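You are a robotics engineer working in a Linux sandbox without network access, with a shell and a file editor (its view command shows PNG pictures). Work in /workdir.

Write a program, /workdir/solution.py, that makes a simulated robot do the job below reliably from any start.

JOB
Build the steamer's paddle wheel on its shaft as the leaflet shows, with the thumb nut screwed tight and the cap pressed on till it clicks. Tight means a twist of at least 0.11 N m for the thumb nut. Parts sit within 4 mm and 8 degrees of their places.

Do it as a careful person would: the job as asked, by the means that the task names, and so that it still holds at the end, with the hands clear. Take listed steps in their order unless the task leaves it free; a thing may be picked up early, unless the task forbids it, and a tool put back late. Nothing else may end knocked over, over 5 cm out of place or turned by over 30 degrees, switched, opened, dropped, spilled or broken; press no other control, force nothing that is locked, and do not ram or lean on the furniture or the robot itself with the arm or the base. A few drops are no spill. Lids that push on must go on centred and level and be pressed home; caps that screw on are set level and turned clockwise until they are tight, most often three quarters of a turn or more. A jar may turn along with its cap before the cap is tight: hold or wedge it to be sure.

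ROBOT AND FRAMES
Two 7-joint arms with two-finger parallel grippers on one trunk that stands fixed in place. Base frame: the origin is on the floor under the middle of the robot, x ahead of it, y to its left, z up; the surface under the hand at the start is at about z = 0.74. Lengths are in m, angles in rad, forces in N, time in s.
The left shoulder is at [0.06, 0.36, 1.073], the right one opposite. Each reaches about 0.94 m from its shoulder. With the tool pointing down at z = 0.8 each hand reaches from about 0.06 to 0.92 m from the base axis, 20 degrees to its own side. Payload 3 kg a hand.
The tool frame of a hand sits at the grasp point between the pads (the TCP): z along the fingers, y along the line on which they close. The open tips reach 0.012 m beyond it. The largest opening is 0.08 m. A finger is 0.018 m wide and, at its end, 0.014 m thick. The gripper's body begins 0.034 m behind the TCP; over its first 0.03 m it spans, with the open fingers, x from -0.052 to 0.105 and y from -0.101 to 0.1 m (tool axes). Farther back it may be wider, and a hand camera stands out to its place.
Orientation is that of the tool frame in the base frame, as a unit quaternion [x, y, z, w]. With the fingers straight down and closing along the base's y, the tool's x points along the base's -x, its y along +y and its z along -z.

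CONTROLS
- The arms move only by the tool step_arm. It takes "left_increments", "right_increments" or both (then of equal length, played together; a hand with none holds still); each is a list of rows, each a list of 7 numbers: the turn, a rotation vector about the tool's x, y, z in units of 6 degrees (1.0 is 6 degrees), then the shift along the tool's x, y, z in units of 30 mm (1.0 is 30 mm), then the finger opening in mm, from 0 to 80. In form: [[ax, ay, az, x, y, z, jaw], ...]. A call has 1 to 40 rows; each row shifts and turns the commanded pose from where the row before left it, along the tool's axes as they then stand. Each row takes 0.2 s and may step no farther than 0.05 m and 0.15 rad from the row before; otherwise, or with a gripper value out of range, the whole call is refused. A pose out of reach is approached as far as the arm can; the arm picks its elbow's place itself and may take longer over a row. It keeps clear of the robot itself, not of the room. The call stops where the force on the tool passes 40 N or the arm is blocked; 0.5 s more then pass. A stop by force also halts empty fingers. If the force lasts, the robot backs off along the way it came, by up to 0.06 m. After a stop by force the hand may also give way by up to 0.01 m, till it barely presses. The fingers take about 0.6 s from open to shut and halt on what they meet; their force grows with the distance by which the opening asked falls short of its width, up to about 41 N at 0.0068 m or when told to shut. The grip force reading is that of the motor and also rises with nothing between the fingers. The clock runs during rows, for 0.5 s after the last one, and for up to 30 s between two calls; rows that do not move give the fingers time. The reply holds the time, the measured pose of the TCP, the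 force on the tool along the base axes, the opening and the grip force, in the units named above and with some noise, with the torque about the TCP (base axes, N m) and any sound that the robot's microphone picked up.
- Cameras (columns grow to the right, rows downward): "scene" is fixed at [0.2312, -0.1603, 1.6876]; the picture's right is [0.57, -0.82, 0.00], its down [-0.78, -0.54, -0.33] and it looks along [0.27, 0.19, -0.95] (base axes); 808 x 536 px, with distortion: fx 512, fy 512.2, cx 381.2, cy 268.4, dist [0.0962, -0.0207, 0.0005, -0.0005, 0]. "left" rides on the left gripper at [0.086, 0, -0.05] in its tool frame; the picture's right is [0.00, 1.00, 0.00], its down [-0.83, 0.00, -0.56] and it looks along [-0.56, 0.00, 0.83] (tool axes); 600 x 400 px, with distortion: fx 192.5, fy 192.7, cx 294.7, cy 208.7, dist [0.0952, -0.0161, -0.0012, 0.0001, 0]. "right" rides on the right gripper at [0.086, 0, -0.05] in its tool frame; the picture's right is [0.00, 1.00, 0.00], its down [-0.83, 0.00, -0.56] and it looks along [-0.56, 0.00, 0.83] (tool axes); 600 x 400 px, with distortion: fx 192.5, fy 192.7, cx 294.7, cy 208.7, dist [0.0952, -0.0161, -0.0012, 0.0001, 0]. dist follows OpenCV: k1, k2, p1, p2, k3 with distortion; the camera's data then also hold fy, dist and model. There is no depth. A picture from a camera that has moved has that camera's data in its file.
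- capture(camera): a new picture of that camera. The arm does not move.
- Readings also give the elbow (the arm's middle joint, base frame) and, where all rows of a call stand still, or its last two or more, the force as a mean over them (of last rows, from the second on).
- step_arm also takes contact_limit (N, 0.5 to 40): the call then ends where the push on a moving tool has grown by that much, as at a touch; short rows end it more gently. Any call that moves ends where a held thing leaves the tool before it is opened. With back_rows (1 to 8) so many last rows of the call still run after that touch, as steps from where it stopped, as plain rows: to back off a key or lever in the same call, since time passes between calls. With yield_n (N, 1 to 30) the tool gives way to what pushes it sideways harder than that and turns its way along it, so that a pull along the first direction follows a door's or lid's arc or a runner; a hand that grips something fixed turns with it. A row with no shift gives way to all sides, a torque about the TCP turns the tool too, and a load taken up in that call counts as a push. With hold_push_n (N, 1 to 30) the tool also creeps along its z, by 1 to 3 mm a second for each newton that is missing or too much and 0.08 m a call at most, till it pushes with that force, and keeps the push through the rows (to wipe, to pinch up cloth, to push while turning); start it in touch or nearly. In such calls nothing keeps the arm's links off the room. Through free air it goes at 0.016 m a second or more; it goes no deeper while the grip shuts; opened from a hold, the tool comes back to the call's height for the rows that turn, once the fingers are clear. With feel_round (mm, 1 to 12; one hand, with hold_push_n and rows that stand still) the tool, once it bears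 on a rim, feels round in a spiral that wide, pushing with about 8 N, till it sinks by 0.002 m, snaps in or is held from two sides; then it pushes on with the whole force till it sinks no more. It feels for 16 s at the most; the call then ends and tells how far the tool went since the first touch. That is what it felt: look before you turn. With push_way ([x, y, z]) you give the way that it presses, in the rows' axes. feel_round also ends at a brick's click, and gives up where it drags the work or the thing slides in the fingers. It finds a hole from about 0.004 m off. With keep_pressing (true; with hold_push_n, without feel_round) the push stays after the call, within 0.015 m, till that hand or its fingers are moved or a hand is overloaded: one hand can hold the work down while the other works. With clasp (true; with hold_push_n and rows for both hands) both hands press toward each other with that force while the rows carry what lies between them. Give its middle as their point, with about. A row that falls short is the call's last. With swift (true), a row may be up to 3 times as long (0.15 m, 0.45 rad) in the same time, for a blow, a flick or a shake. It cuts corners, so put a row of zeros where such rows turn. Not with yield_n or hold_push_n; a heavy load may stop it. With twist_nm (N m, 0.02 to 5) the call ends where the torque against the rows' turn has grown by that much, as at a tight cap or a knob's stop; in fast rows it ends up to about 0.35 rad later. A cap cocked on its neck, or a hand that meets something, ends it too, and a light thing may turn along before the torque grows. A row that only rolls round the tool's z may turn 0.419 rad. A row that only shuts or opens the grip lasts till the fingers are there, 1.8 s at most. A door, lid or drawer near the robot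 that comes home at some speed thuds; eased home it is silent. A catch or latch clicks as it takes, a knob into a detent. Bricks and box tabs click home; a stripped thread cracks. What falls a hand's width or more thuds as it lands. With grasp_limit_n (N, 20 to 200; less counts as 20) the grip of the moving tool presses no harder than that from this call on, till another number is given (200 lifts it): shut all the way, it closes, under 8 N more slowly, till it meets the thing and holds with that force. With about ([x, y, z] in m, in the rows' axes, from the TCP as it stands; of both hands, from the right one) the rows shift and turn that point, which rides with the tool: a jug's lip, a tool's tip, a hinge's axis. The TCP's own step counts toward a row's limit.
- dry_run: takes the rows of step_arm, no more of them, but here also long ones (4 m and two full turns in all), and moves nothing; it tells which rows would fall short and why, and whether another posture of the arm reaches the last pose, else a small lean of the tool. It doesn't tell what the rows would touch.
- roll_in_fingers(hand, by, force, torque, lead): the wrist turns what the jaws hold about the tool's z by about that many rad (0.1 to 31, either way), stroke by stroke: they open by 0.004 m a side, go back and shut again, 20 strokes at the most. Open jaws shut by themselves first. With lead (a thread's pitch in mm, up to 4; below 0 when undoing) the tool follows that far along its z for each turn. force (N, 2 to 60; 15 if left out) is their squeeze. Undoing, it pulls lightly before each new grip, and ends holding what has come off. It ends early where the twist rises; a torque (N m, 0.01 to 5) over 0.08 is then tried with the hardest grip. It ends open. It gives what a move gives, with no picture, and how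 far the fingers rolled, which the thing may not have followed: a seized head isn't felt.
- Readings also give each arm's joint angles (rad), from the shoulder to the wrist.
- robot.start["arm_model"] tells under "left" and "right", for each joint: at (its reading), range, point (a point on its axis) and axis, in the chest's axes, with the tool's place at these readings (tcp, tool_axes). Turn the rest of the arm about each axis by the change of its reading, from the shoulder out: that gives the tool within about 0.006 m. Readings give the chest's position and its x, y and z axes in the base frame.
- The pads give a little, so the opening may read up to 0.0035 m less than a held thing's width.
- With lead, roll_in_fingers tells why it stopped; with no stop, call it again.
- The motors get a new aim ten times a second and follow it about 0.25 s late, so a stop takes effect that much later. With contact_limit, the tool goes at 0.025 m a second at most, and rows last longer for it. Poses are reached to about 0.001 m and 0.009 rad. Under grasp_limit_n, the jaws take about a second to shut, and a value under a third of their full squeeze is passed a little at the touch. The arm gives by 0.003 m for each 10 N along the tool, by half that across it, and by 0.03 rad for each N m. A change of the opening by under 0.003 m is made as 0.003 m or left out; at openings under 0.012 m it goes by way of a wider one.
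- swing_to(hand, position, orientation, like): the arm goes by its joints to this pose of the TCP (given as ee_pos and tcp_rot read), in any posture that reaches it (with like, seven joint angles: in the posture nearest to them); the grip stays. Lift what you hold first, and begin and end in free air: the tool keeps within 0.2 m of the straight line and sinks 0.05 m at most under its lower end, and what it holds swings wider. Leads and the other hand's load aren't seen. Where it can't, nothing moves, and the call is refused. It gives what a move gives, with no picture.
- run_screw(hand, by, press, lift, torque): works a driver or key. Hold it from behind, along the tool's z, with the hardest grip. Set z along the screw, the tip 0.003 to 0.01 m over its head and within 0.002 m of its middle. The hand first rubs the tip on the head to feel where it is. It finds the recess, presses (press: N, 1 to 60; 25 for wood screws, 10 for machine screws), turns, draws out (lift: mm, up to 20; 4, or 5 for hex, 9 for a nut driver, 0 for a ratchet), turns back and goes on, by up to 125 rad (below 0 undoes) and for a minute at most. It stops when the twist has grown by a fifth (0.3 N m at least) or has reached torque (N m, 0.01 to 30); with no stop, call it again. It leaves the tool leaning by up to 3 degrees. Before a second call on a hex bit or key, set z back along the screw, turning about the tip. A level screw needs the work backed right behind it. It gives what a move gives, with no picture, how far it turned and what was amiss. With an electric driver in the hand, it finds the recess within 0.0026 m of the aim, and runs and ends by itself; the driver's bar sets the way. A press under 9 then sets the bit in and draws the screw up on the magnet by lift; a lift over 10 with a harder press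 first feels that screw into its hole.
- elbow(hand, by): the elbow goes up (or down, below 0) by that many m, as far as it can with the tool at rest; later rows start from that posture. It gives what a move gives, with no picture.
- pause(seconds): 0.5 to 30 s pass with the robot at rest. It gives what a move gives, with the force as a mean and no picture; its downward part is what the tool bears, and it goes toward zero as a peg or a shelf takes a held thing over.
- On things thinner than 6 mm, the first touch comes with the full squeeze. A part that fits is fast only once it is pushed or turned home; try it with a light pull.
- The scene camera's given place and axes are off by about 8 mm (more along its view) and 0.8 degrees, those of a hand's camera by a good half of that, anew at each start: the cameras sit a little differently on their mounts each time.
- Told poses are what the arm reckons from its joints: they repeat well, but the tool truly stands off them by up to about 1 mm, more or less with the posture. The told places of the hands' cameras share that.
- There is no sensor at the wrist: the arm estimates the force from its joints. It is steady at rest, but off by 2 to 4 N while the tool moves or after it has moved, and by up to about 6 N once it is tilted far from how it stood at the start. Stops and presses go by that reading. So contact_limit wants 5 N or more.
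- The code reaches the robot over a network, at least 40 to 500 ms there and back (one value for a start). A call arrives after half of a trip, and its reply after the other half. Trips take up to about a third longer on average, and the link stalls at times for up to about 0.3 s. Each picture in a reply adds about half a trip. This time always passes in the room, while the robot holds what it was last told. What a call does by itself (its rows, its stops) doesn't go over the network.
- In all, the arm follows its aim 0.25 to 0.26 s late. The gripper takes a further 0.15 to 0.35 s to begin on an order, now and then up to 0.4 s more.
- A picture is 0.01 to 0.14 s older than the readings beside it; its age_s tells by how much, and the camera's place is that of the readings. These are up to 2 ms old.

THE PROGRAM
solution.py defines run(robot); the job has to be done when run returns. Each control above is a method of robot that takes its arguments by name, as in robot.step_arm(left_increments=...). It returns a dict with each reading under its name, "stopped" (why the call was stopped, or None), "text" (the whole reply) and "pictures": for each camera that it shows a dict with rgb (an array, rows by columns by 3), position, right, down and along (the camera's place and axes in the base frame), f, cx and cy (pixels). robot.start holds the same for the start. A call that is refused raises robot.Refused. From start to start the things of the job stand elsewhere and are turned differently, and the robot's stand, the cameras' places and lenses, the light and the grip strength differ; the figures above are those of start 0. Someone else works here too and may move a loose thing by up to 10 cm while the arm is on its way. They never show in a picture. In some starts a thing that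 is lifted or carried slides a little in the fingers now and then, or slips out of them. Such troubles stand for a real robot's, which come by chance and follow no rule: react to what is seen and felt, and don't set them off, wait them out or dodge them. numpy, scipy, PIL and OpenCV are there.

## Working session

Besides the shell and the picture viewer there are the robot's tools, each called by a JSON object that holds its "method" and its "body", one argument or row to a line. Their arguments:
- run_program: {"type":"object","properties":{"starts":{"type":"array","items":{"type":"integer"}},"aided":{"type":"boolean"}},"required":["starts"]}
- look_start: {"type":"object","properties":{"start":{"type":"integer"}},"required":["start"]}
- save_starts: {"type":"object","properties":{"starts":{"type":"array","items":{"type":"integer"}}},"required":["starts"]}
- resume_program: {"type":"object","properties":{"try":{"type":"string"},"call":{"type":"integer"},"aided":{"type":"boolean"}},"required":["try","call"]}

Start 0 reads:
time_s: 0.0
left_ee_pos: [0.5963, 0.2798, 1.0525]
left_tcp_rot: [0.0, 1.0, 0.0, 0.0]
left_contact_force: [0.0, 0.0, 0.0]
left_ft_torque: [0.0, 0.0, 0.0]
left_finger_gap: 0.08
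left_gripper_force: 0.1
left_joint angles: [0.112, 0.002, 0.037, 2.115, 0.0, 1.025, 0.148]
left_elbow: [0.1422, 0.3482, 1.389]
right_ee_pos: [0.6212, -0.2651, 1.0197]
right_tcp_rot: [0.001, 1.0, 0.001, -0.001]
right_contact_force: [0.0, 0.0, 0.0]
right_ft_torque: [0.0, 0.0, 0.0]
right_finger_gap: 0.08
right_gripper_force: 0.2
right_joint angles: [0.101, 0.117, 0.068, 2.059, -0.007, 0.967, 0.173]
right_elbow: [0.1769, -0.3429, 1.377]
chest position: [-0.0002, -0.0, 1.0729]
chest axes: [[1.0, 0.0, 0.0], [0.0, 1.0, 0.0], [0.0, 0.0, 1.0]]
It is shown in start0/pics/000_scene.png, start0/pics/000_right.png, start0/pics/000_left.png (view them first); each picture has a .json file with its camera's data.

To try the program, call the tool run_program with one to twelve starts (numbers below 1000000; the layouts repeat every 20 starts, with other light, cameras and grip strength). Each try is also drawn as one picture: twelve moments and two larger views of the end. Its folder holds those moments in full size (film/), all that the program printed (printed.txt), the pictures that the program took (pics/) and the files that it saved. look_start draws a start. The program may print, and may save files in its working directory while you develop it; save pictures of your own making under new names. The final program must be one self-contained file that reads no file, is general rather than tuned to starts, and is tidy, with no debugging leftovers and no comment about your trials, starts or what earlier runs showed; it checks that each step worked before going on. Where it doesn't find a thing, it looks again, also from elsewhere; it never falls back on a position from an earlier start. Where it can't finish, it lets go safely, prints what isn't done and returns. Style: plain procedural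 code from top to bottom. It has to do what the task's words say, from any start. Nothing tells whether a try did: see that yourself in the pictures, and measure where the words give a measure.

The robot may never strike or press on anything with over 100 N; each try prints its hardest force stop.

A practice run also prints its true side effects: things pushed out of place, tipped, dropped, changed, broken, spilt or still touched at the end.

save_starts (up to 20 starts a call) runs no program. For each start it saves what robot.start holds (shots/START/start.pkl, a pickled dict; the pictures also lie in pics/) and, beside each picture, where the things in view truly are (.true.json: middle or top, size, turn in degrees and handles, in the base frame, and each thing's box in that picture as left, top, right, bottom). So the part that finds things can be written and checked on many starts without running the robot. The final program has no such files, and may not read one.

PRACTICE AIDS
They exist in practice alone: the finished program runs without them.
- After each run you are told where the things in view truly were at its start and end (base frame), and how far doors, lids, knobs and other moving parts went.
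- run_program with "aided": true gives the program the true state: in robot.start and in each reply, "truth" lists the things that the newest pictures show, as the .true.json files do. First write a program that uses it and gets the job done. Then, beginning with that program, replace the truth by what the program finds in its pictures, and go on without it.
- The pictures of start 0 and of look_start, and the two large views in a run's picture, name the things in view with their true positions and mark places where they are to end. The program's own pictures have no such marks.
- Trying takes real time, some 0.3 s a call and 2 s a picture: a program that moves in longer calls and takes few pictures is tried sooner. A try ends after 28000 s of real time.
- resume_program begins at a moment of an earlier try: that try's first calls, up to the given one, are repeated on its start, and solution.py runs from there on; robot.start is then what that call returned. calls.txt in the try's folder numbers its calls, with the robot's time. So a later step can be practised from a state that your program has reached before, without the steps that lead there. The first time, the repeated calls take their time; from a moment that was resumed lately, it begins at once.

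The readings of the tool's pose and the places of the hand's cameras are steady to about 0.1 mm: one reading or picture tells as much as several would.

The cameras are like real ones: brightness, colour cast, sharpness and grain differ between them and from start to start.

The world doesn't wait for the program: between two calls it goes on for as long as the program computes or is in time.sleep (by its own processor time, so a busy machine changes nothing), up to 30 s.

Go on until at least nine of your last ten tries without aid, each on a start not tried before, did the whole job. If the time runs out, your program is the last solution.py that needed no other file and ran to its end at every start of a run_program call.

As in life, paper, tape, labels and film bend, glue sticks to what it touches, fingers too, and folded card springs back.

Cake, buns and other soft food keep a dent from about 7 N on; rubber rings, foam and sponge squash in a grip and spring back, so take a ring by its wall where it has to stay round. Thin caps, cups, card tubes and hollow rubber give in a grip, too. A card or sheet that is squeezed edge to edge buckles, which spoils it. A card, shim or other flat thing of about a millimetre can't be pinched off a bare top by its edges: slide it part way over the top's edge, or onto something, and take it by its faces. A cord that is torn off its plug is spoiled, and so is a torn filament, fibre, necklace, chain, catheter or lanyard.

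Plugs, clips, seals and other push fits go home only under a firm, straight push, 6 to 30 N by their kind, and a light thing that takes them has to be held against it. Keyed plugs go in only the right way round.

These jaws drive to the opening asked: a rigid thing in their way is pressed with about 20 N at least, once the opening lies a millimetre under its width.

```bash
cd /workdir; ls -laR . | head -50; cat start0/pics/*.json; nproc; python3 -c "import cv2, scipy, numpy; print(cv2.__version__, scipy.__version__, numpy.__version__)"
```

```text
.:
total 16
drwxr-xr-x  4 agent agent 4096 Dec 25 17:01 .
drwxr-xr-x 22 root  root  4096 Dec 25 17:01 ..
drwxr-xr-x  2 agent agent 4096 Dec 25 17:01 pics
drwxr-xr-x  3 agent agent 4096 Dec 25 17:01 start0

./pics:
total 8
drwxr-xr-x 2 agent agent 4096 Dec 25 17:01 .
drwxr-xr-x 4 agent agent 4096 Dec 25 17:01 ..

./start0:
total 12
drwxr-xr-x 3 agent agent 4096 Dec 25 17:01 .
drwxr-xr-x 4 agent agent 4096 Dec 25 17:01 ..
drwxr-xr-x 2 agent agent 4096 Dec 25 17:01 pics

./start0/pics:
total 1268
drwxr-xr-x 2 agent agent   4096 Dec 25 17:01 .
drwxr-xr-x 3 agent agent   4096 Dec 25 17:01 ..
-rw-r--r-- 1 agent agent    271 Jan  1  1970 000_left.json
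-rw-r--r-- 1 agent agent 321607 Jan  1  1970 000_left.png
-rw-r--r-- 1 agent agent    275 Jan  1  1970 000_right.json
-rw-r--r-- 1 agent agent 366657 Jan  1  1970 000_right.png
-rw-r--r-- 1 agent agent    276 Jan  1  1970 000_scene.json
-rw-r--r-- 1 agent agent 583225 Jan  1  1970 000_scene.png
{"position": [0.5097, 0.2806, 1.1025], "right": [-0.0004, 1.0, 0.001], "down": [0.8272, -0.0002, 0.562], "along": [0.562, 0.001, -0.8272], "f": 192.5, "cx": 294.7, "cy": 208.7, "fy": 192.7, "dist": [0.0952, -0.0161, -0.0012, 0.0001, 0], "model": "radial", "age_s": 0.091}{"position": [0.5351, -0.2659, 1.0698], "right": [0.0008, 1.0, 0.0032], "down": [0.8272, -0.0025, 0.5619], "along": [0.5619, 0.0022, -0.8272], "f": 192.5, "cx": 294.7, "cy": 208.7, "fy": 192.7, "dist": [0.0952, -0.0161, -0.0012, 0.0001, 0], "model": "radial", "age_s": 0.103}{"position": [0.2312, -0.1603, 1.6876], "right": [0.5697, -0.8219, 0.0], "down": [-0.7768, -0.5384, -0.3267], "along": [0.2685, 0.1861, -0.9451], "f": 512.0, "cx": 381.2, "cy": 268.4, "fy": 512.2, "dist": [0.0962, -0.0207, 0.0005, -0.0005, 0], "model": "radial", "age_s": 0.1}2
4.12.0 1.16.1 2.3.5
```

View /workdir/start0/pics/000_scene.png

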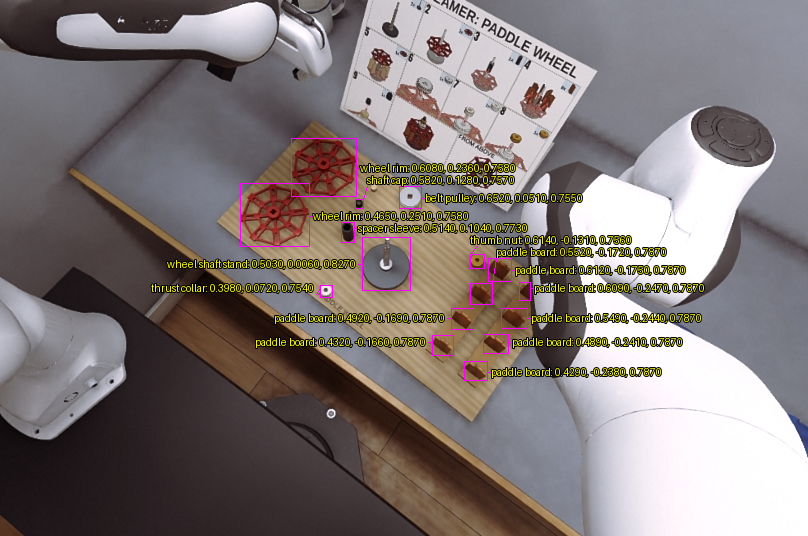

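View /workdir/start0/pics/000_right.png

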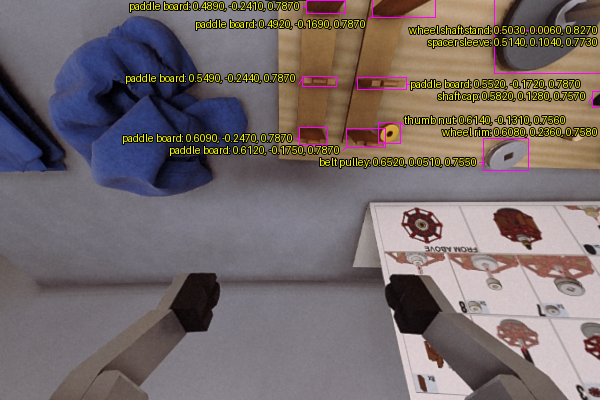

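View /workdir/start0/pics/000_left.png

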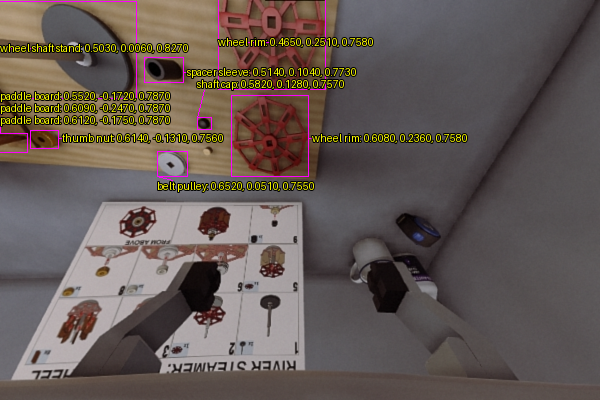

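{"method": "save_starts", "body": {
  "starts": [0,1,2,3,4,5,6,7,8,9,10,11,12,13,14,15,16,17,18,19]
}}

```text
shots/0: start.pkl, pics/000_scene.true.json, pics/000_right.true.json, pics/000_left.true.json
shots/1: start.pkl, pics/000_scene.true.json, pics/000_right.true.json, pics/000_left.true.json
shots/2: start.pkl, pics/000_scene.true.json, pics/000_right.true.json, pics/000_left.true.json
shots/3: start.pkl, pics/000_scene.true.json, pics/000_right.true.json, pics/000_left.true.json
shots/4: start.pkl, pics/000_scene.true.json, pics/000_right.true.json, pics/000_left.true.json
shots/5: start.pkl, pics/000_scene.true.json, pics/000_right.true.json, pics/000_left.true.json
shots/6: start.pkl, pics/000_scene.true.json, pics/000_right.true.json, pics/000_left.true.json
shots/7: start.pkl, pics/000_scene.true.json, pics/000_right.true.json, pics/000_left.true.json
shots/8: start.pkl, pics/000_scene.true.json, pics/000_right.true.json, pics/000_left.true.json
shots/9: start.pkl, pics/000_scene.true.json, pics/000_right.true.json, pics/000_left.true.json
shots/10: start.pkl, pics/000_scene.true.json, pics/000_right.true.json, pics/000_left.true.json
shots/11: start.pkl, pics/000_scene.true.json, pics/000_right.true.json, pics/000_left.true.json
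shots/12: start.pkl, pics/000_scene.true.json, pics/000_right.true.json, pics/000_left.true.json
shots/13: start.pkl, pics/000_scene.true.json, pics/000_right.true.json, pics/000_left.true.json
shots/14: start.pkl, pics/000_scene.true.json, pics/000_right.true.json, pics/000_left.true.json
shots/15: start.pkl, pics/000_scene.true.json, pics/000_right.true.json, pics/000_left.true.json
shots/16: start.pkl, pics/000_scene.true.json, pics/000_right.true.json, pics/000_left.true.json
shots/17: start.pkl, pics/000_scene.true.json, pics/000_right.true.json, pics/000_left.true.json
shots/18: start.pkl, pics/000_scene.true.json, pics/000_right.true.json, pics/000_left.true.json
shots/19: start.pkl, pics/000_scene.true.json, pics/000_right.true.json, pics/000_left.true.json
```

```bash
cd /workdir; ls -R shots | head -40; cat shots/0/pics/*scene*.true.json; free -g
```

```text
shots:
0
1
10
11
12
13
14
15
16
17
18
19
2
3
4
5
6
7
8
9

shots/0:
pics
start.pkl

shots/0/pics:
000_left.json
000_left.png
000_left.true.json
000_right.json
000_right.png
000_right.true.json
000_scene.json
000_scene.png
000_scene.true.json

shots/1:
pics
start.pkl
{"time_s": 0.0, "things": [{"name": "wheel shaft stand", "centre": [0.503, 0.006, 0.827], "size": [0.09, 0.09, 0.157], "yaw": -46.0, "tilt": 0, "foot_top_z": [0.749, 0.906], "box": [362, 237, 410, 290]}, {"name": "wheel rim", "centre": [0.465, 0.251, 0.758], "size": [0.134, 0.134, 0.018], "yaw": -93.0, "tilt": 0, "foot_top_z": [0.749, 0.767], "box": [240, 183, 309, 246]}, {"name": "wheel rim", "centre": [0.608, 0.236, 0.758], "size": [0.134, 0.134, 0.018], "yaw": -83.0, "tilt": 0, "foot_top_z": [0.749, 0.767], "box": [291, 138, 356, 196]}, {"name": "spacer sleeve", "centre": [0.514, 0.104, 0.773], "size": [0.022, 0.022, 0.048], "yaw": 153.0, "tilt":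 0, "foot_top_z": [0.749, 0.797], "box": [341, 222, 354, 242]}, {"name": "paddle board", "centre": [0.432, -0.166, 0.787], "size": [0.034, 0.005, 0.072], "yaw": -93.0, "tilt": 0, "foot_top_z": [0.751, 0.823], "box": [432, 335, 453, 355]}, {"name": "paddle board", "centre": [0.492, -0.169, 0.787], "size": [0.034, 0.005, 0.072], "yaw": -93.0, "tilt": 0, "foot_top_z": [0.751, 0.823], "box": [451, 308, 473, 329]}, {"name": "paddle board", "centre": [0.552, -0.172, 0.787], "size": [0.034, 0.005, 0.072], "yaw": -93.0, "tilt": 0, "foot_top_z": [0.751, 0.823], "box": [470, 283, 492, 304]}, {"name": "paddle board", "centre": [0.612, -0.175, 0.787], "size": [0.034, 0.005, 0.072], "yaw": -93.0, "tilt": 0, "foot_top_z": [0.751, 0.823], "box": [488, 258, 511, 281]}, {"name": "paddle board", "centre": [0.429, -0.238, 0.787], "size": [0.034, 0.005, 0.072], "yaw": -93.0, "tilt": 0, "foot_top_z": [0.751, 0.823], "box": [464, 361, 487, 380]}, {"name": "paddle board", "centre": [0.489, -0.241, 0.787], "size": [0.034, 0.005, 0.072], "yaw": -93.0, "tilt": 0, "foot_top_z": [0.751, 0.823], "box": [483, 334, 508, 353]}, {"name": "paddle board", "centre": [0.549, -0.244, 0.787], "size": [0.034, 0.005, 0.072], "yaw": -93.0, "tilt": 0, "foot_top_z": [0.751, 0.823], "box": [501, 308, 527, 328]}, {"name": "paddle board", "centre": [0.609, -0.247, 0.787], "size": [0.034, 0.005, 0.072], "yaw": -93.0, "tilt": 0, "foot_top_z": [0.751, 0.823], "box": [519, 282, 530, 300]}, {"name": "belt pulley", "centre": [0.652, 0.051, 0.755], "size": [0.044, 0.044, 0.012], "yaw": 119.0, "tilt": 0, "foot_top_z": [0.749, 0.761], "box": [399, 186, 421, 208]}, {"name": "thrust collar", "centre": [0.398, 0.072, 0.754], "size": [0.022, 0.022, 0.01], "yaw": -35.0, "tilt": 0, "foot_top_z": [0.749, 0.759], "box": [320, 285, 332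, 297]}, {"name": "thumb nut", "centre": [0.614, -0.131, 0.756], "size": [0.026, 0.026, 0.014], "yaw": -5.0, "tilt": 0, "foot_top_z": [0.749, 0.763], "box": [470, 254, 484, 268]}, {"name": "shaft cap", "centre": [0.582, 0.128, 0.757], "size": [0.016, 0.016, 0.016], "yaw": -81.0, "tilt": 0, "foot_top_z": [0.749, 0.764], "box": [355, 199, 363, 208]}]}               total        used        free      shared  buff/cache   available
Mem:               3           0           3           0           0           3
Swap:              0           0           0
```

```bash
cd /workdir; mkdir -p w; cat > w/mont.py <<'E'
import cv2, numpy as np, sys
for k in range(0,20,4):
    ims=[cv2.imread(f'shots/{i}/pics/000_scene.png') for i in range(k,k+4)]
    print([i.shape for i in ims])
    ims=[cv2.resize(i,(808,536)) for i in ims]
    cv2.imwrite(f'w/m{k}.png',np.vstack([np.hstack(ims[:2]),np.hstack(ims[2:])]))
E
python3 w/mont.py; python3 - <<'E'
import pickle
s=pickle.load(open('/workdir/shots/0/start.pkl','rb'))
for k,v in s.items():
    if k!='pictures': print(k,v)
print({k:{a:(b if a!='rgb' else b.shape) for a,b in v.items()} for k,v in s['pictures'].items()})
E
```

```text
[(536, 808, 3), (536, 808, 3), (536, 808, 3), (536, 808, 3)]
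[(536, 808, 3), (536, 808, 3), (536, 808, 3), (536, 808, 3)]
[(536, 808, 3), (536, 808, 3), (536, 808, 3), (536, 808, 3)]
[(536, 808, 3), (536, 808, 3), (536, 808, 3), (536, 808, 3)]
[(536, 808, 3), (536, 808, 3), (536, 808, 3), (536, 808, 3)]
stopped None
text time_s: 0.0
left_ee_pos: [0.5963, 0.2798, 1.0525]
left_tcp_rot: [0.0, 1.0, 0.0, 0.0]
left_contact_force: [0.0, 0.0, 0.0]
left_ft_torque: [0.0, 0.0, 0.0]
left_finger_gap: 0.08
left_gripper_force: 0.1
left_joint angles: [0.112, 0.002, 0.037, 2.115, 0.0, 1.025, 0.148]
left_elbow: [0.1422, 0.3482, 1.389]
right_ee_pos: [0.6212, -0.2651, 1.0197]
right_tcp_rot: [0.001, 1.0, 0.001, -0.001]
right_contact_force: [0.0, 0.0, 0.0]
right_ft_torque: [0.0, 0.0, 0.0]
right_finger_gap: 0.08
right_gripper_force: 0.2
right_joint angles: [0.101, 0.117, 0.068, 2.059, -0.007, 0.967, 0.173]
right_elbow: [0.1769, -0.3429, 1.377]
chest position: [-0.0002, -0.0, 1.0729]
chest axes: [[1.0, 0.0, 0.0], [0.0, 1.0, 0.0], [0.0, 0.0, 1.0]]
time_s 0.0
left_ee_pos [0.5963, 0.2798, 1.0525]
left_tcp_rot [0.0, 1.0, 0.0, 0.0]
left_contact_force [0.0, 0.0, 0.0]
left_ft_torque [0.0, 0.0, 0.0]
left_finger_gap 0.08
left_gripper_force 0.1
left_joint angles [0.112, 0.002, 0.037, 2.115, 0.0, 1.025, 0.148]
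left_elbow [0.1422, 0.3482, 1.389]
right_ee_pos [0.6212, -0.2651, 1.0197]
right_tcp_rot [0.001, 1.0, 0.001, -0.001]
right_contact_force [0.0, 0.0, 0.0]
right_ft_torque [0.0, 0.0, 0.0]
right_finger_gap 0.08
right_gripper_force 0.2
right_joint angles [0.101, 0.117, 0.068, 2.059, -0.007, 0.967, 0.173]
right_elbow [0.1769, -0.3429, 1.377]
chest position [-0.0002, -0.0, 1.0729]
chest axes [[1.0, 0.0, 0.0], [0.0, 1.0, 0.0], [0.0, 0.0, 1.0]]
arm_model {'left': {'at': [0.11118, 0.00227, 0.037, 2.11534, 0.00017, 1.02451, 0.148], 'range': [[-2.86234, 2.86234], [-1.72788, 1.72788], [-2.86234, 2.86234], [0.10472, 3.03687], [-2.86234, 2.86234], [-0.57596, 3.12414], [-3.64774, 2.07694]], 'point': [[0.06, 0.36, 0.0], [0.06, 0.36, 0.0], [0.0607, 0.3599, 0.316], [0.1423, 0.3477, 0.3158], [0.5092, 0.293, 0.1866], [0.5092, 0.293, 0.1866], [0.5961, 0.2799, 0.0795]], 'axis': [[0.0, 0.0, -1.0], [0.111, 0.9938, 0.0], [-0.0023, 0.0003, -1.0], [0.1477, 0.989, -0.0001], [-0.8448, 0.1262, 0.52], [0.1475, 0.9891, -0.0003], [0.0007, 0.0002, 1.0]], 'slides': [False, False, False, False, False, False, False], 'tcp': [0.5961, 0.2799, -0.0205], 'tool_axes': [[-1.0, 0.0, 0.0007], [0.0, 1.0, -0.0002], [-0.0007, -0.0002, -1.0]]}, 'right': {'at': [0.10088, 0.11641, 0.06772, 2.05949, -0.00716, 0.96656, 0.17331], 'range': [[-2.86234, 2.86234], [-1.72788, 1.72788], [-2.86234, 2.86234], [0.10472, 3.03687], [-2.86234, 2.86234], [-0.57596, 3.12414], [-3.64774, 2.07694]], 'point': [[0.06, -0.36, 0.0], [0.06, -0.36, 0.0], [0.0965, -0.3563, 0.3139], [0.1773, -0.3425, 0.3043], [0.5347, -0.2806, 0.1538], [0.5347, -0.2806, 0.1538], [0.6213, -0.2653, 0.0468]], 'axis': [[0.0, 0.0, 1.0], [-0.1008, 0.9949, 0.0], [0.1155, 0.0117, 0.9932], [-0.1675, 0.9859, 0.0079], [0.8102, 0.1422, -0.5686], [-0.1714, 0.9852, 0.002], [-0.0009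, 0.0019, -1.0]], 'slides': [False, False, False, False, False, False, False], 'tcp': [0.6212, -0.2651, -0.0532], 'tool_axes': [[-1.0, 0.001, 0.0009], [0.001, 1.0, 0.0019], [-0.0009, 0.0019, -1.0]]}}
{'scene': {'position': array([ 0.2312, -0.1603,  1.6876]), 'right': array([ 0.5697, -0.8219,  0.    ]), 'down': array([-0.7768, -0.5384, -0.3267]), 'along': array([ 0.2685,  0.1861, -0.9451]), 'f': 512.0, 'cx': 381.2, 'cy': 268.4, 'fy': 512.2, 'dist': array([ 0.0962, -0.0207,  0.0005, -0.0005,  0.    ]), 'model': 'radial', 'age_s': 0.1, 'rgb': (536, 808, 3)}, 'right': {'position': array([ 0.5351, -0.2659,  1.0698]), 'right': array([8.0e-04, 1.0e+00, 3.2e-03]), 'down': array([ 0.8272, -0.0025,  0.5619]), 'along': array([ 0.5619,  0.0022, -0.8272]), 'f': 192.5, 'cx': 294.7, 'cy': 208.7, 'fy': 192.7, 'dist': array([ 0.0952, -0.0161, -0.0012,  0.0001,  0.    ]), 'model': 'radial', 'age_s': 0.103, 'rgb': (400, 600, 3)}, 'left': {'position': array([0.5097, 0.2806, 1.1025]), 'right': array([-4.e-04,  1.e+00,  1.e-03]), 'down': array([ 8.272e-01, -2.000e-04,  5.620e-01]), 'along': array([ 0.562 ,  0.001 , -0.8272]), 'f': 192.5, 'cx': 294.7, 'cy': 208.7, 'fy': 192.7, 'dist': array([ 0.0952, -0.0161, -0.0012,  0.0001,  0.    ]), 'model': 'radial', 'age_s': 0.091, 'rgb': (400, 600, 3)}}
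```

View /workdir/w/m0.png

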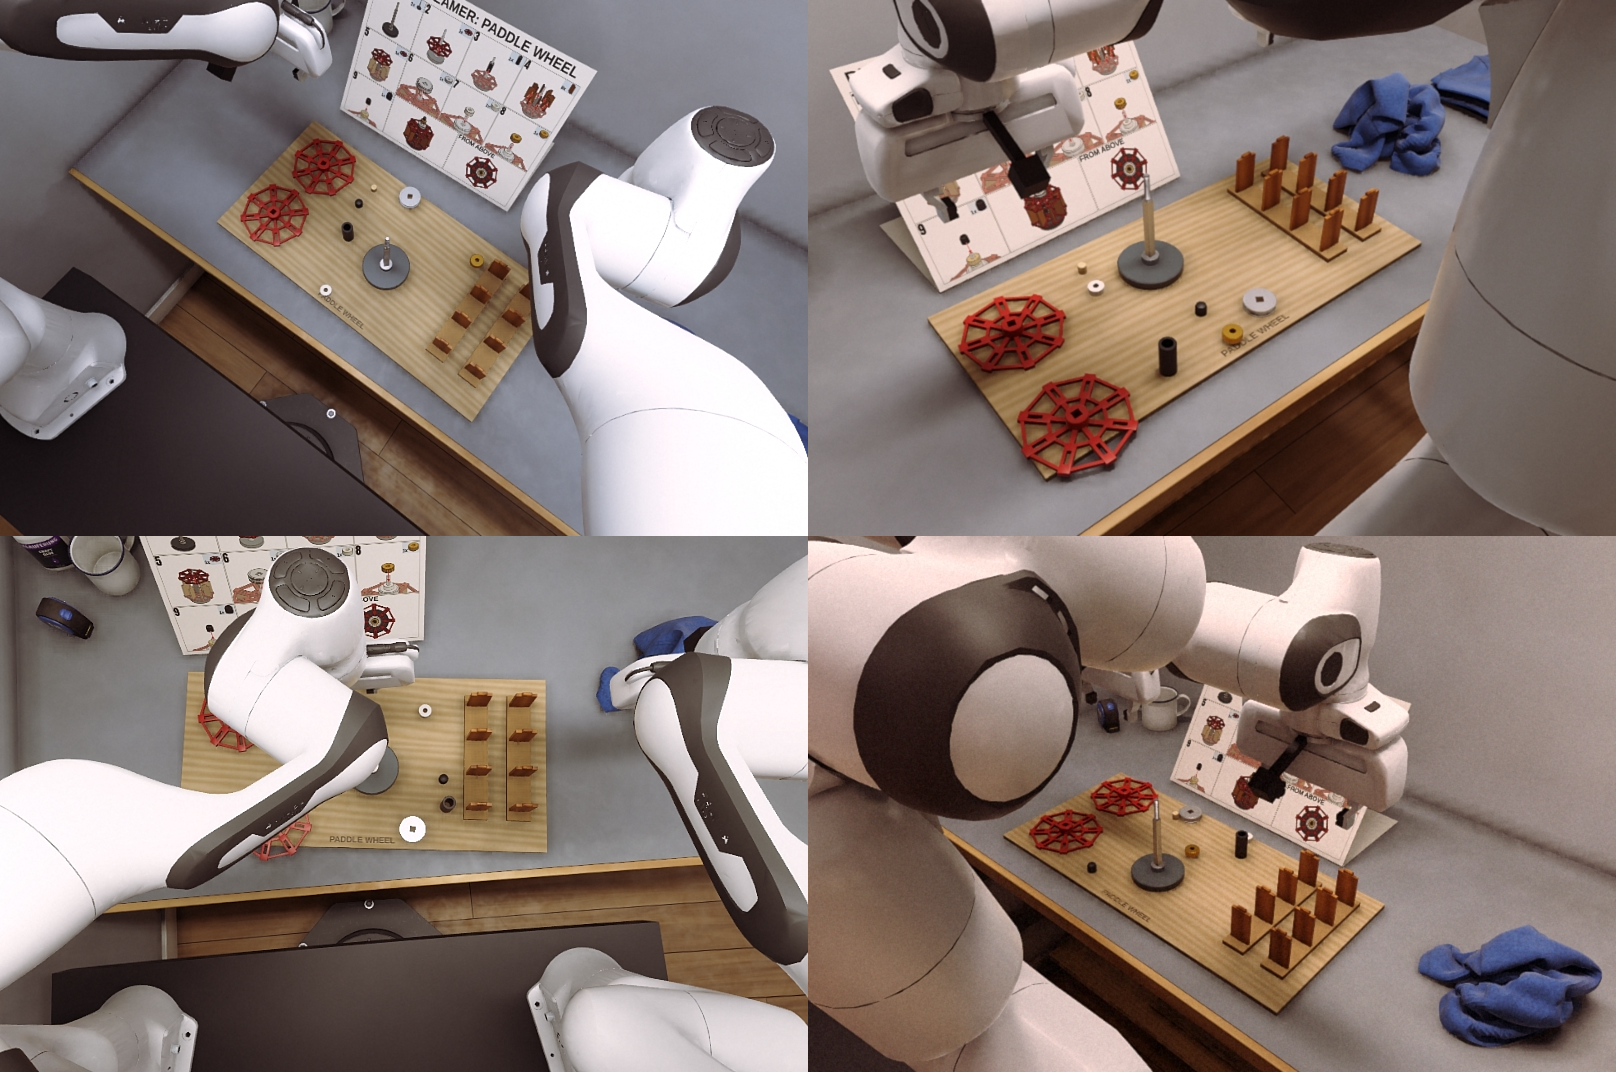

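View /workdir/w/m4.png

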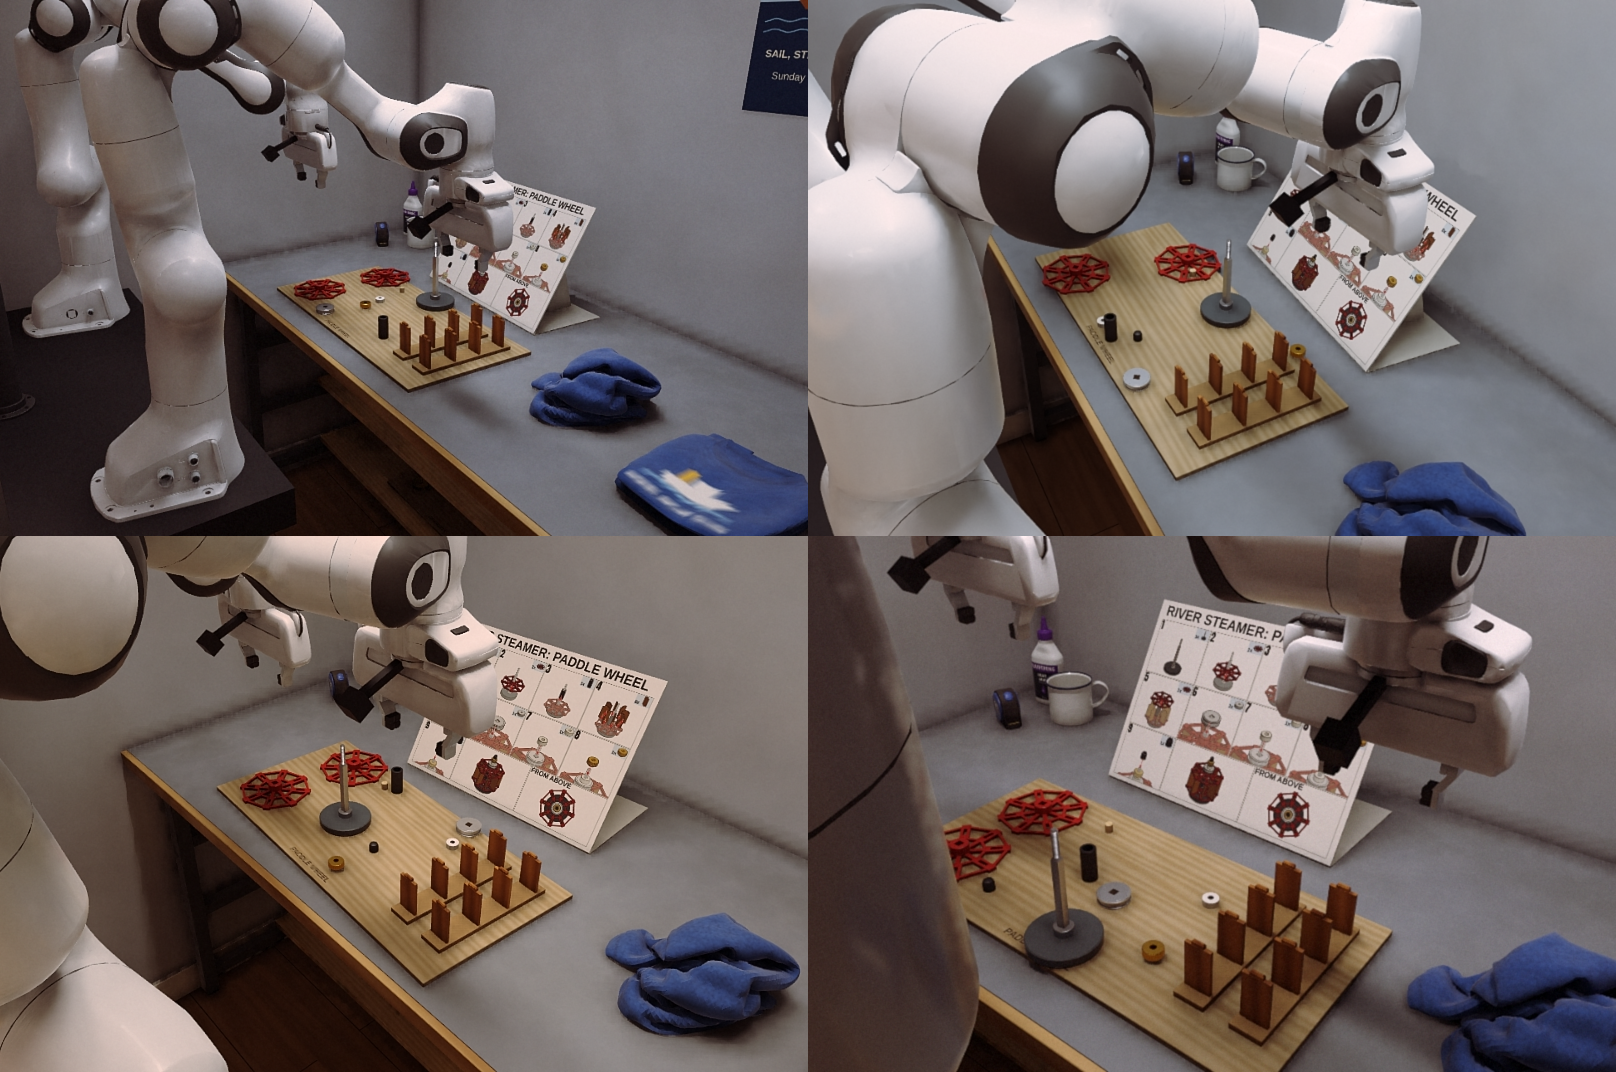

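```bash
cd /workdir; python3 - <<'E'
import json,pickle,numpy as np
for i in range(20):
    s=pickle.load(open(f'shots/{i}/start.pkl','rb'))
    T={}
    for c in ['scene','left','right']:
        for t in json.load(open(f'shots/{i}/pics/000_{c}.true.json'))['things']:
            T[(t['name'],tuple(t['centre']))]=t
    print(i,'L',s['left_ee_pos'],'R',s['right_ee_pos'],'chest',s['chest position'],'cam',s['pictures']['scene']['position'],s['pictures']['scene']['f'],s['pictures']['left']['f'],s['pictures']['right']['f'])
    out=[]
    npad=0
    for (n,c),t in sorted(T.items()):
        if n=='paddle board':
            npad+=1
            if npad not in (1,8): continue
        out.append(f"{n.split()[-1]}{c[:2]},{t['yaw']:.0f}"+(f" z{t['foot_top_z']}" if 'stand' in n else ''))
    print('   ',npad,' '.join(out).replace(', ',','))
    if i==0: S={n:t['size'] for (n,c),t in T.items()}
    for (n,c),t in T.items():
        if t['size']!=S.get(n): print('   DIFF',n,t['size'])
E
```

```text
0 L [0.5963, 0.2798, 1.0525] R [0.6212, -0.2651, 1.0197] chest [-0.0002, -0.0, 1.0729] cam [ 0.2312 -0.1603  1.6876] 512.0 192.5 192.5
    8 pulley(0.652,0.051),119 board(0.429,-0.238),-93 board(0.612,-0.175),-93 cap(0.582,0.128),-81 sleeve(0.514,0.104),153 collar(0.398,0.072),-35 nut(0.614,-0.131),-5 rim(0.465,0.251),-93 rim(0.608,0.236),-83 stand(0.503,0.006),-46 z[0.749,0.906]
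1 L [0.5804, 0.3766, 1.0078] R [0.6724, -0.1094, 1.0095] chest [0.0, -0.0001, 1.0728] cam [0.0166 0.5768 1.4185] 725.1 192.5 192.5
    8 pulley(0.487,0.092),146 board(0.509,-0.06),-89 board(0.69,-0.13),-89 cap(0.524,0.16),-133 sleeve(0.472,0.252),-21 collar(0.642,0.246),14 nut(0.464,0.157),-10 rim(0.472,0.377),-89 rim(0.64,0.369),79 stand(0.634,0.162),9 z[0.749,0.906]
2 L [0.5139, -0.0067, 1.0102] R [0.4447, -0.4187, 1.0734] chest [-0.0, -0.0001, 1.0731] cam [ 0.2523 -0.0463  1.8019] 624.0 192.5 192.5
    8 pulley(0.345,-0.105),-10 board(0.363,-0.286),-96 board(0.549,-0.233),-96 cap(0.426,-0.165),136 sleeve(0.379,-0.166),-144 collar(0.547,-0.144),-123 nut(0.608,-0.043),-174 rim(0.379,0.13),30 rim(0.569,0.177),-86 stand(0.455,-0.045),-118 z[0.749,0.906]
3 L [0.6003, 0.1104, 1.0187] R [0.4948, -0.3434, 1.0817] chest [0.0, 0.0001, 1.0731] cam [-0.1337 -0.7076  1.5461] 734.2 192.5 192.5
    8 pulley(0.739,0.055),-14 board(0.535,-0.298),-90 board(0.715,-0.226),-90 cap(0.503,0.073),127 sleeve(0.708,-0.092),-114 collar(0.751,-0.071),-29 nut(0.652,-0.026),-105 rim(0.547,0.192),-90 rim(0.701,0.197),-6 stand(0.569,-0.021),83 z[0.749,0.906]
4 L [0.5021, 0.1057, 1.0568] R [0.5293, -0.4196, 1.0188] chest [0.0001, 0.0001, 1.073] cam [-0.2216 -1.3619  1.4265] 734.2 192.5 192.5
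    8 pulley(0.503,0.063),-132 board(0.533,-0.302),-91 board(0.714,-0.233),-91 cap(0.751,-0.267),-20 sleeve(0.542,-0.133),-124 collar(0.641,0.043),148 nut(0.593,0.029),-74 rim(0.553,0.188),-91 rim(0.735,0.171),86 stand(0.743,-0.043),11 z[0.749,0.906]
5 L [0.4767, 0.3538, 1.0402] R [0.5852, -0.1675, 1.0866] chest [-0.0, 0.0001, 1.073] cam [ 0.053  -0.7527  1.5667] 734.2 192.5 192.5
    8 pulley(0.395,0.05),145 board(0.435,-0.098),-90 board(0.615,-0.026),-90 cap(0.441,0.147),-50 sleeve(0.401,0.169),71 collar(0.404,0.211),-118 nut(0.662,-0.012),-77 rim(0.416,0.377),138 rim(0.625,0.312),8 stand(0.612,0.141),5 z[0.749,0.906]
6 L [0.5692, 0.1811, 1.0285] R [0.5245, -0.2163, 1.094] chest [0.0001, -0.0001, 1.0728] cam [-0.0084 -0.7814  1.5196] 734.2 192.5 192.5
    8 pulley(0.785,-0.075),8 board(0.558,-0.236),-94 board(0.743,-0.176),-94 cap(0.623,-0.012),-65 sleeve(0.773,0.1),-59 collar(0.73,-0.091),-147 nut(0.548,-0.006),31 rim(0.602,0.252),-94 rim(0.763,0.216),-88 stand(0.638,0.085),-88 z[0.749,0.906]
7 L [0.5544, 0.18, 1.0752] R [0.568, -0.3042, 1.0272] chest [0.0001, -0.0002, 1.0729] cam [ 0.0141 -0.5163  1.3313] 734.2 192.5 192.5
    8 pulley(0.557,0.012),-179 board(0.49,-0.243),-90 board(0.67,-0.171),-90 cap(0.475,0.153),-29 sleeve(0.571,0.068),3 collar(0.625,-0.09),-134 nut(0.507,-0.095),161 rim(0.503,0.247),-90 rim(0.647,0.239),-80 stand(0.462,0.002),10 z[0.749,0.906]
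8 L [0.549, 0.2773, 1.1063] R [0.5269, -0.1591, 1.0975] chest [0.0002, -0.0, 1.073] cam [0.0541 0.5743 1.4619] 588.3 192.5 192.5
    8 pulley(0.752,0.126),94 board(0.543,-0.024),-88 board(0.725,-0.089),-88 cap(0.551,0.028),8 sleeve(0.654,0.099),-179 collar(0.664,0.215),-172 nut(0.502,0.263),36 rim(0.495,0.398),-154 rim(0.684,0.391),-78 stand(0.524,0.157),-39 z[0.749,0.906]
9 L [0.5801, 0.1582, 1.0543] R [0.5528, -0.3109, 1.067] chest [-0.0001, 0.0001, 1.0729] cam [ 0.0975 -0.5485  1.3403] 734.2 192.5 192.5
    8 pulley(0.619,0.051),-85 board(0.53,-0.265),-91 board(0.711,-0.196),-91 cap(0.672,-0.062),-4 sleeve(0.526,0.11),128 collar(0.498,-0.089),31 nut(0.599,-0.032),-89 rim(0.497,0.231),-71 rim(0.706,0.237),-166 stand(0.501,0.009),26 z[0.749,0.906]
10 L [0.5981, 0.166, 1.0528] R [0.5564, -0.3147, 1.0741] chest [0.0, -0.0, 1.0732] cam [ 0.3102 -0.0492  1.7364] 660.3 192.5 192.5
    8 pulley(0.562,0.003),-140 board(0.564,-0.273),-95 board(0.75,-0.219),-95 cap(0.672,-0.156),-38 sleeve(0.776,-0.144),36 collar(0.68,0.082),-37 nut(0.553,0.069),-119 rim(0.623,0.214),-95 rim(0.766,0.192),-85 stand(0.707,-0.04),-153 z[0.749,0.906]
11 L [0.5688, 0.1833, 0.9968] R [0.497, -0.248, 1.025] chest [-0.0, 0.0, 1.0731] cam [-0.1118 -1.5054  2.1711] 734.2 192.5 192.5
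    8 pulley(0.654,0.029),-43 board(0.485,-0.248),-90 board(0.665,-0.176),-90 cap(0.712,0.041),-133 sleeve(0.692,-0.065),31 collar(0.668,0.096),-163 nut(0.599,-0.046),-36 rim(0.437,0.179),-11 rim(0.641,0.234),-80 stand(0.507,0.0),-62 z[0.749,0.906]
12 L [0.5927, 0.1883, 1.0445] R [0.5909, -0.3526, 1.0659] chest [0.0, 0.0, 1.073] cam [ 0.1863 -0.6509  1.4026] 734.2 192.5 192.5
    8 pulley(0.391,-0.024),18 board(0.435,-0.198),-90 board(0.615,-0.126),-90 cap(0.547,-0.037),-142 sleeve(0.655,-0.024),-68 collar(0.4,-0.127),49 nut(0.655,0.141),-77 rim(0.432,0.093),-173 rim(0.462,0.27),163 stand(0.638,0.055),-90 z[0.749,0.906]
13 L [0.6185, 0.1679, 1.0326] R [0.5663, -0.3454, 1.0897] chest [-0.0, 0.0, 1.073] cam [ 0.0317 -0.5005  1.3905] 734.2 192.5 192.5
    8 pulley(0.51,-0.036),-75 board(0.561,-0.199),-87 board(0.744,-0.262),-87 cap(0.514,-0.18),86 sleeve(0.721,0.024),107 collar(0.75,0.072),-116 nut(0.725,-0.066),-172 rim(0.553,0.219),-87 rim(0.728,0.21),-169 stand(0.647,-0.005),-87 z[0.749,0.906]
14 L [0.5051, 0.236, 1.0521] R [0.4509, -0.2477, 1.0554] chest [-0.0001, -0.0001, 1.0732] cam [ 0.3    -0.0361  1.7359] 591.9 192.5 192.5
    8 pulley(0.456,0.087),-109 board(0.485,-0.199),-93 board(0.668,-0.135),-93 cap(0.446,-0.144),18 sleeve(0.671,0.074),78 collar(0.571,-0.016),98 nut(0.477,0.173),6 rim(0.519,0.29),-93 rim(0.663,0.276),-83 stand(0.579,0.117),172 z[0.749,0.906]
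15 L [0.6187, 0.1777, 1.1062] R [0.6212, -0.2359, 1.0008] chest [-0.0001, 0.0001, 1.0729] cam [ 0.3539 -0.0547  1.7354] 515.7 192.5 192.5
    8 pulley(0.448,0.128),40 board(0.48,-0.183),-91 board(0.661,-0.114),-91 cap(0.7,-0.132),44 sleeve(0.708,0.114),-9 collar(0.472,0.061),-171 nut(0.506,0.14),98 rim(0.499,0.307),-91 rim(0.667,0.32),-21 stand(0.602,0.049),95 z[0.749,0.906]
16 L [0.4752, 0.2281, 1.0615] R [0.5375, -0.2398, 1.0217] chest [0.0001, -0.0, 1.073] cam [0.4845 0.5192 1.6006] 539.4 192.5 192.5
    8 pulley(0.569,0.166),-11 board(0.572,-0.186),-91 board(0.753,-0.116),-91 cap(0.795,-0.064),-101 sleeve(0.595,0.094),-113 collar(0.794,0.003),-11 nut(0.703,-0.004),-150 rim(0.589,0.304),-91 rim(0.733,0.294),-81 stand(0.67,0.075),-91 z[0.749,0.906]
17 L [0.6297, 0.2265, 1.0292] R [0.4601, -0.3014, 1.08] chest [0.0001, -0.0001, 1.0731] cam [0.1704 0.1104 1.6715] 720.6 192.5 192.5
    8 pulley(0.429,-0.06),34 board(0.427,-0.248),-90 board(0.608,-0.177),-90 cap(0.653,0.019),-100 sleeve(0.652,0.129),-18 collar(0.618,0.06),172 nut(0.645,-0.064),171 rim(0.441,0.242),-90 rim(0.585,0.233),-80 stand(0.528,-0.017),171 z[0.749,0.906]
18 L [0.6421, 0.1074, 1.0599] R [0.4682, -0.3795, 1.014] chest [-0.0, 0.0001, 1.073] cam [ 0.4248 -0.1611  1.7394] 634.2 192.5 192.5
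    8 pulley(0.752,0.061),66 board(0.565,-0.238),-84 board(0.751,-0.292),-84 cap(0.596,-0.19),-179 sleeve(0.536,-0.028),-177 collar(0.688,0.021),118 nut(0.519,-0.08),177 rim(0.535,0.179),-84 rim(0.679,0.186),-74 stand(0.655,-0.096),27 z[0.749,0.906]
19 L [0.5252, 0.2616, 1.0891] R [0.6751, -0.146, 1.0403] chest [-0.0003, -0.0, 1.073] cam [ 0.3651 -0.0026  1.7351] 545.5 192.5 192.5
    8 pulley(0.494,0.15),-175 board(0.49,-0.143),-92 board(0.671,-0.076),-92 cap(0.486,0.035),-125 sleeve(0.644,0.229),148 collar(0.709,0.182),63 nut(0.573,0.025),156 rim(0.514,0.347),-92 rim(0.658,0.335),-82 stand(0.619,0.115),-21 z[0.749,0.906]
```

```bash
cd /workdir; python3 - <<'E'
import cv2, numpy as np
for k in range(8,20,6):
    ims=[cv2.imread(f'shots/{i}/pics/000_scene.png') for i in range(k,k+6)]
    cv2.imwrite(f'w/n{k}.png',np.vstack([np.hstack(ims[:2]),np.hstack(ims[2:4]),np.hstack(ims[4:])]))
E
```

```text
(no output)
```

View /workdir/w/n8.png

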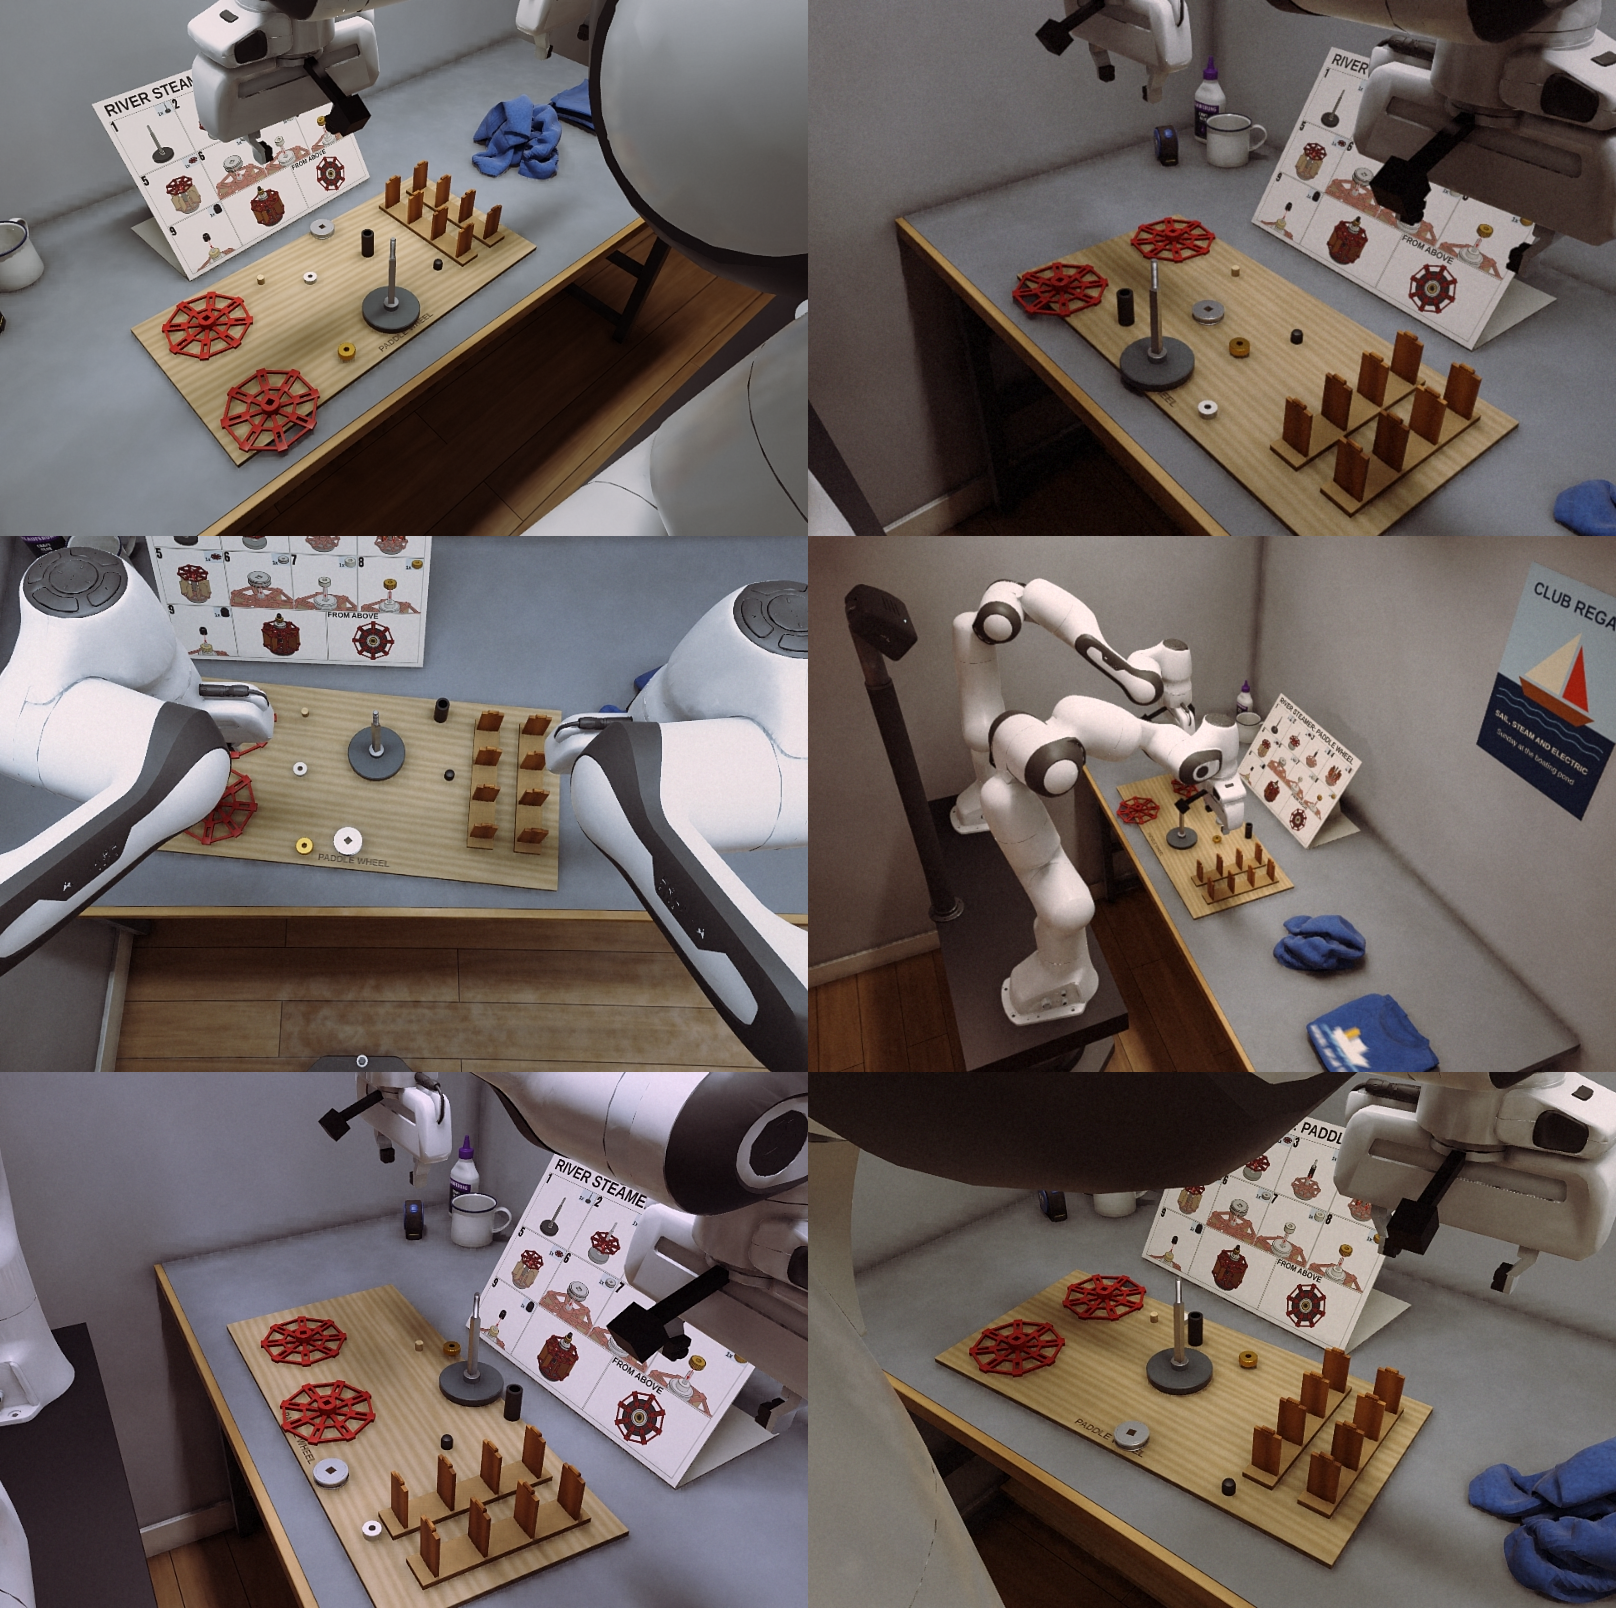

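{"method": "look_start", "body": {
  "start": 7
}}

```text
time_s: 0.0
left_ee_pos: [0.5544, 0.18, 1.0752]
left_tcp_rot: [0.0, 1.0, 0.0, 0.0]
left_contact_force: [0.0, 0.0, 0.0]
left_ft_torque: [0.0, 0.0, 0.0]
left_finger_gap: 0.0801
left_gripper_force: 0.1
left_joint angles: [0.258, -0.066, 0.089, 2.136, 0.007, 1.072, 0.344]
left_elbow: [0.117, 0.3369, 1.394]
right_ee_pos: [0.568, -0.3042, 1.0272]
right_tcp_rot: [0.0, 1.0, 0.0, -0.001]
right_contact_force: [0.0, 0.0, 0.0]
right_ft_torque: [0.0, 0.0, 0.0]
right_finger_gap: 0.0801
right_gripper_force: 0.1
right_joint angles: [0.077, -0.059, 0.033, 2.257, 0.002, 0.944, 0.106]
right_elbow: [0.124, -0.352, 1.3929]
chest position: [0.0001, -0.0002, 1.0729]
chest axes: [[1.0, 0.0004, 0.0], [-0.0004, 1.0, 0.0], [0.0, 0.0, 1.0]]
pictures: runs/002_start7/pics/000_scene.png, runs/002_start7/pics/000_right.png, runs/002_start7/pics/000_left.png
```

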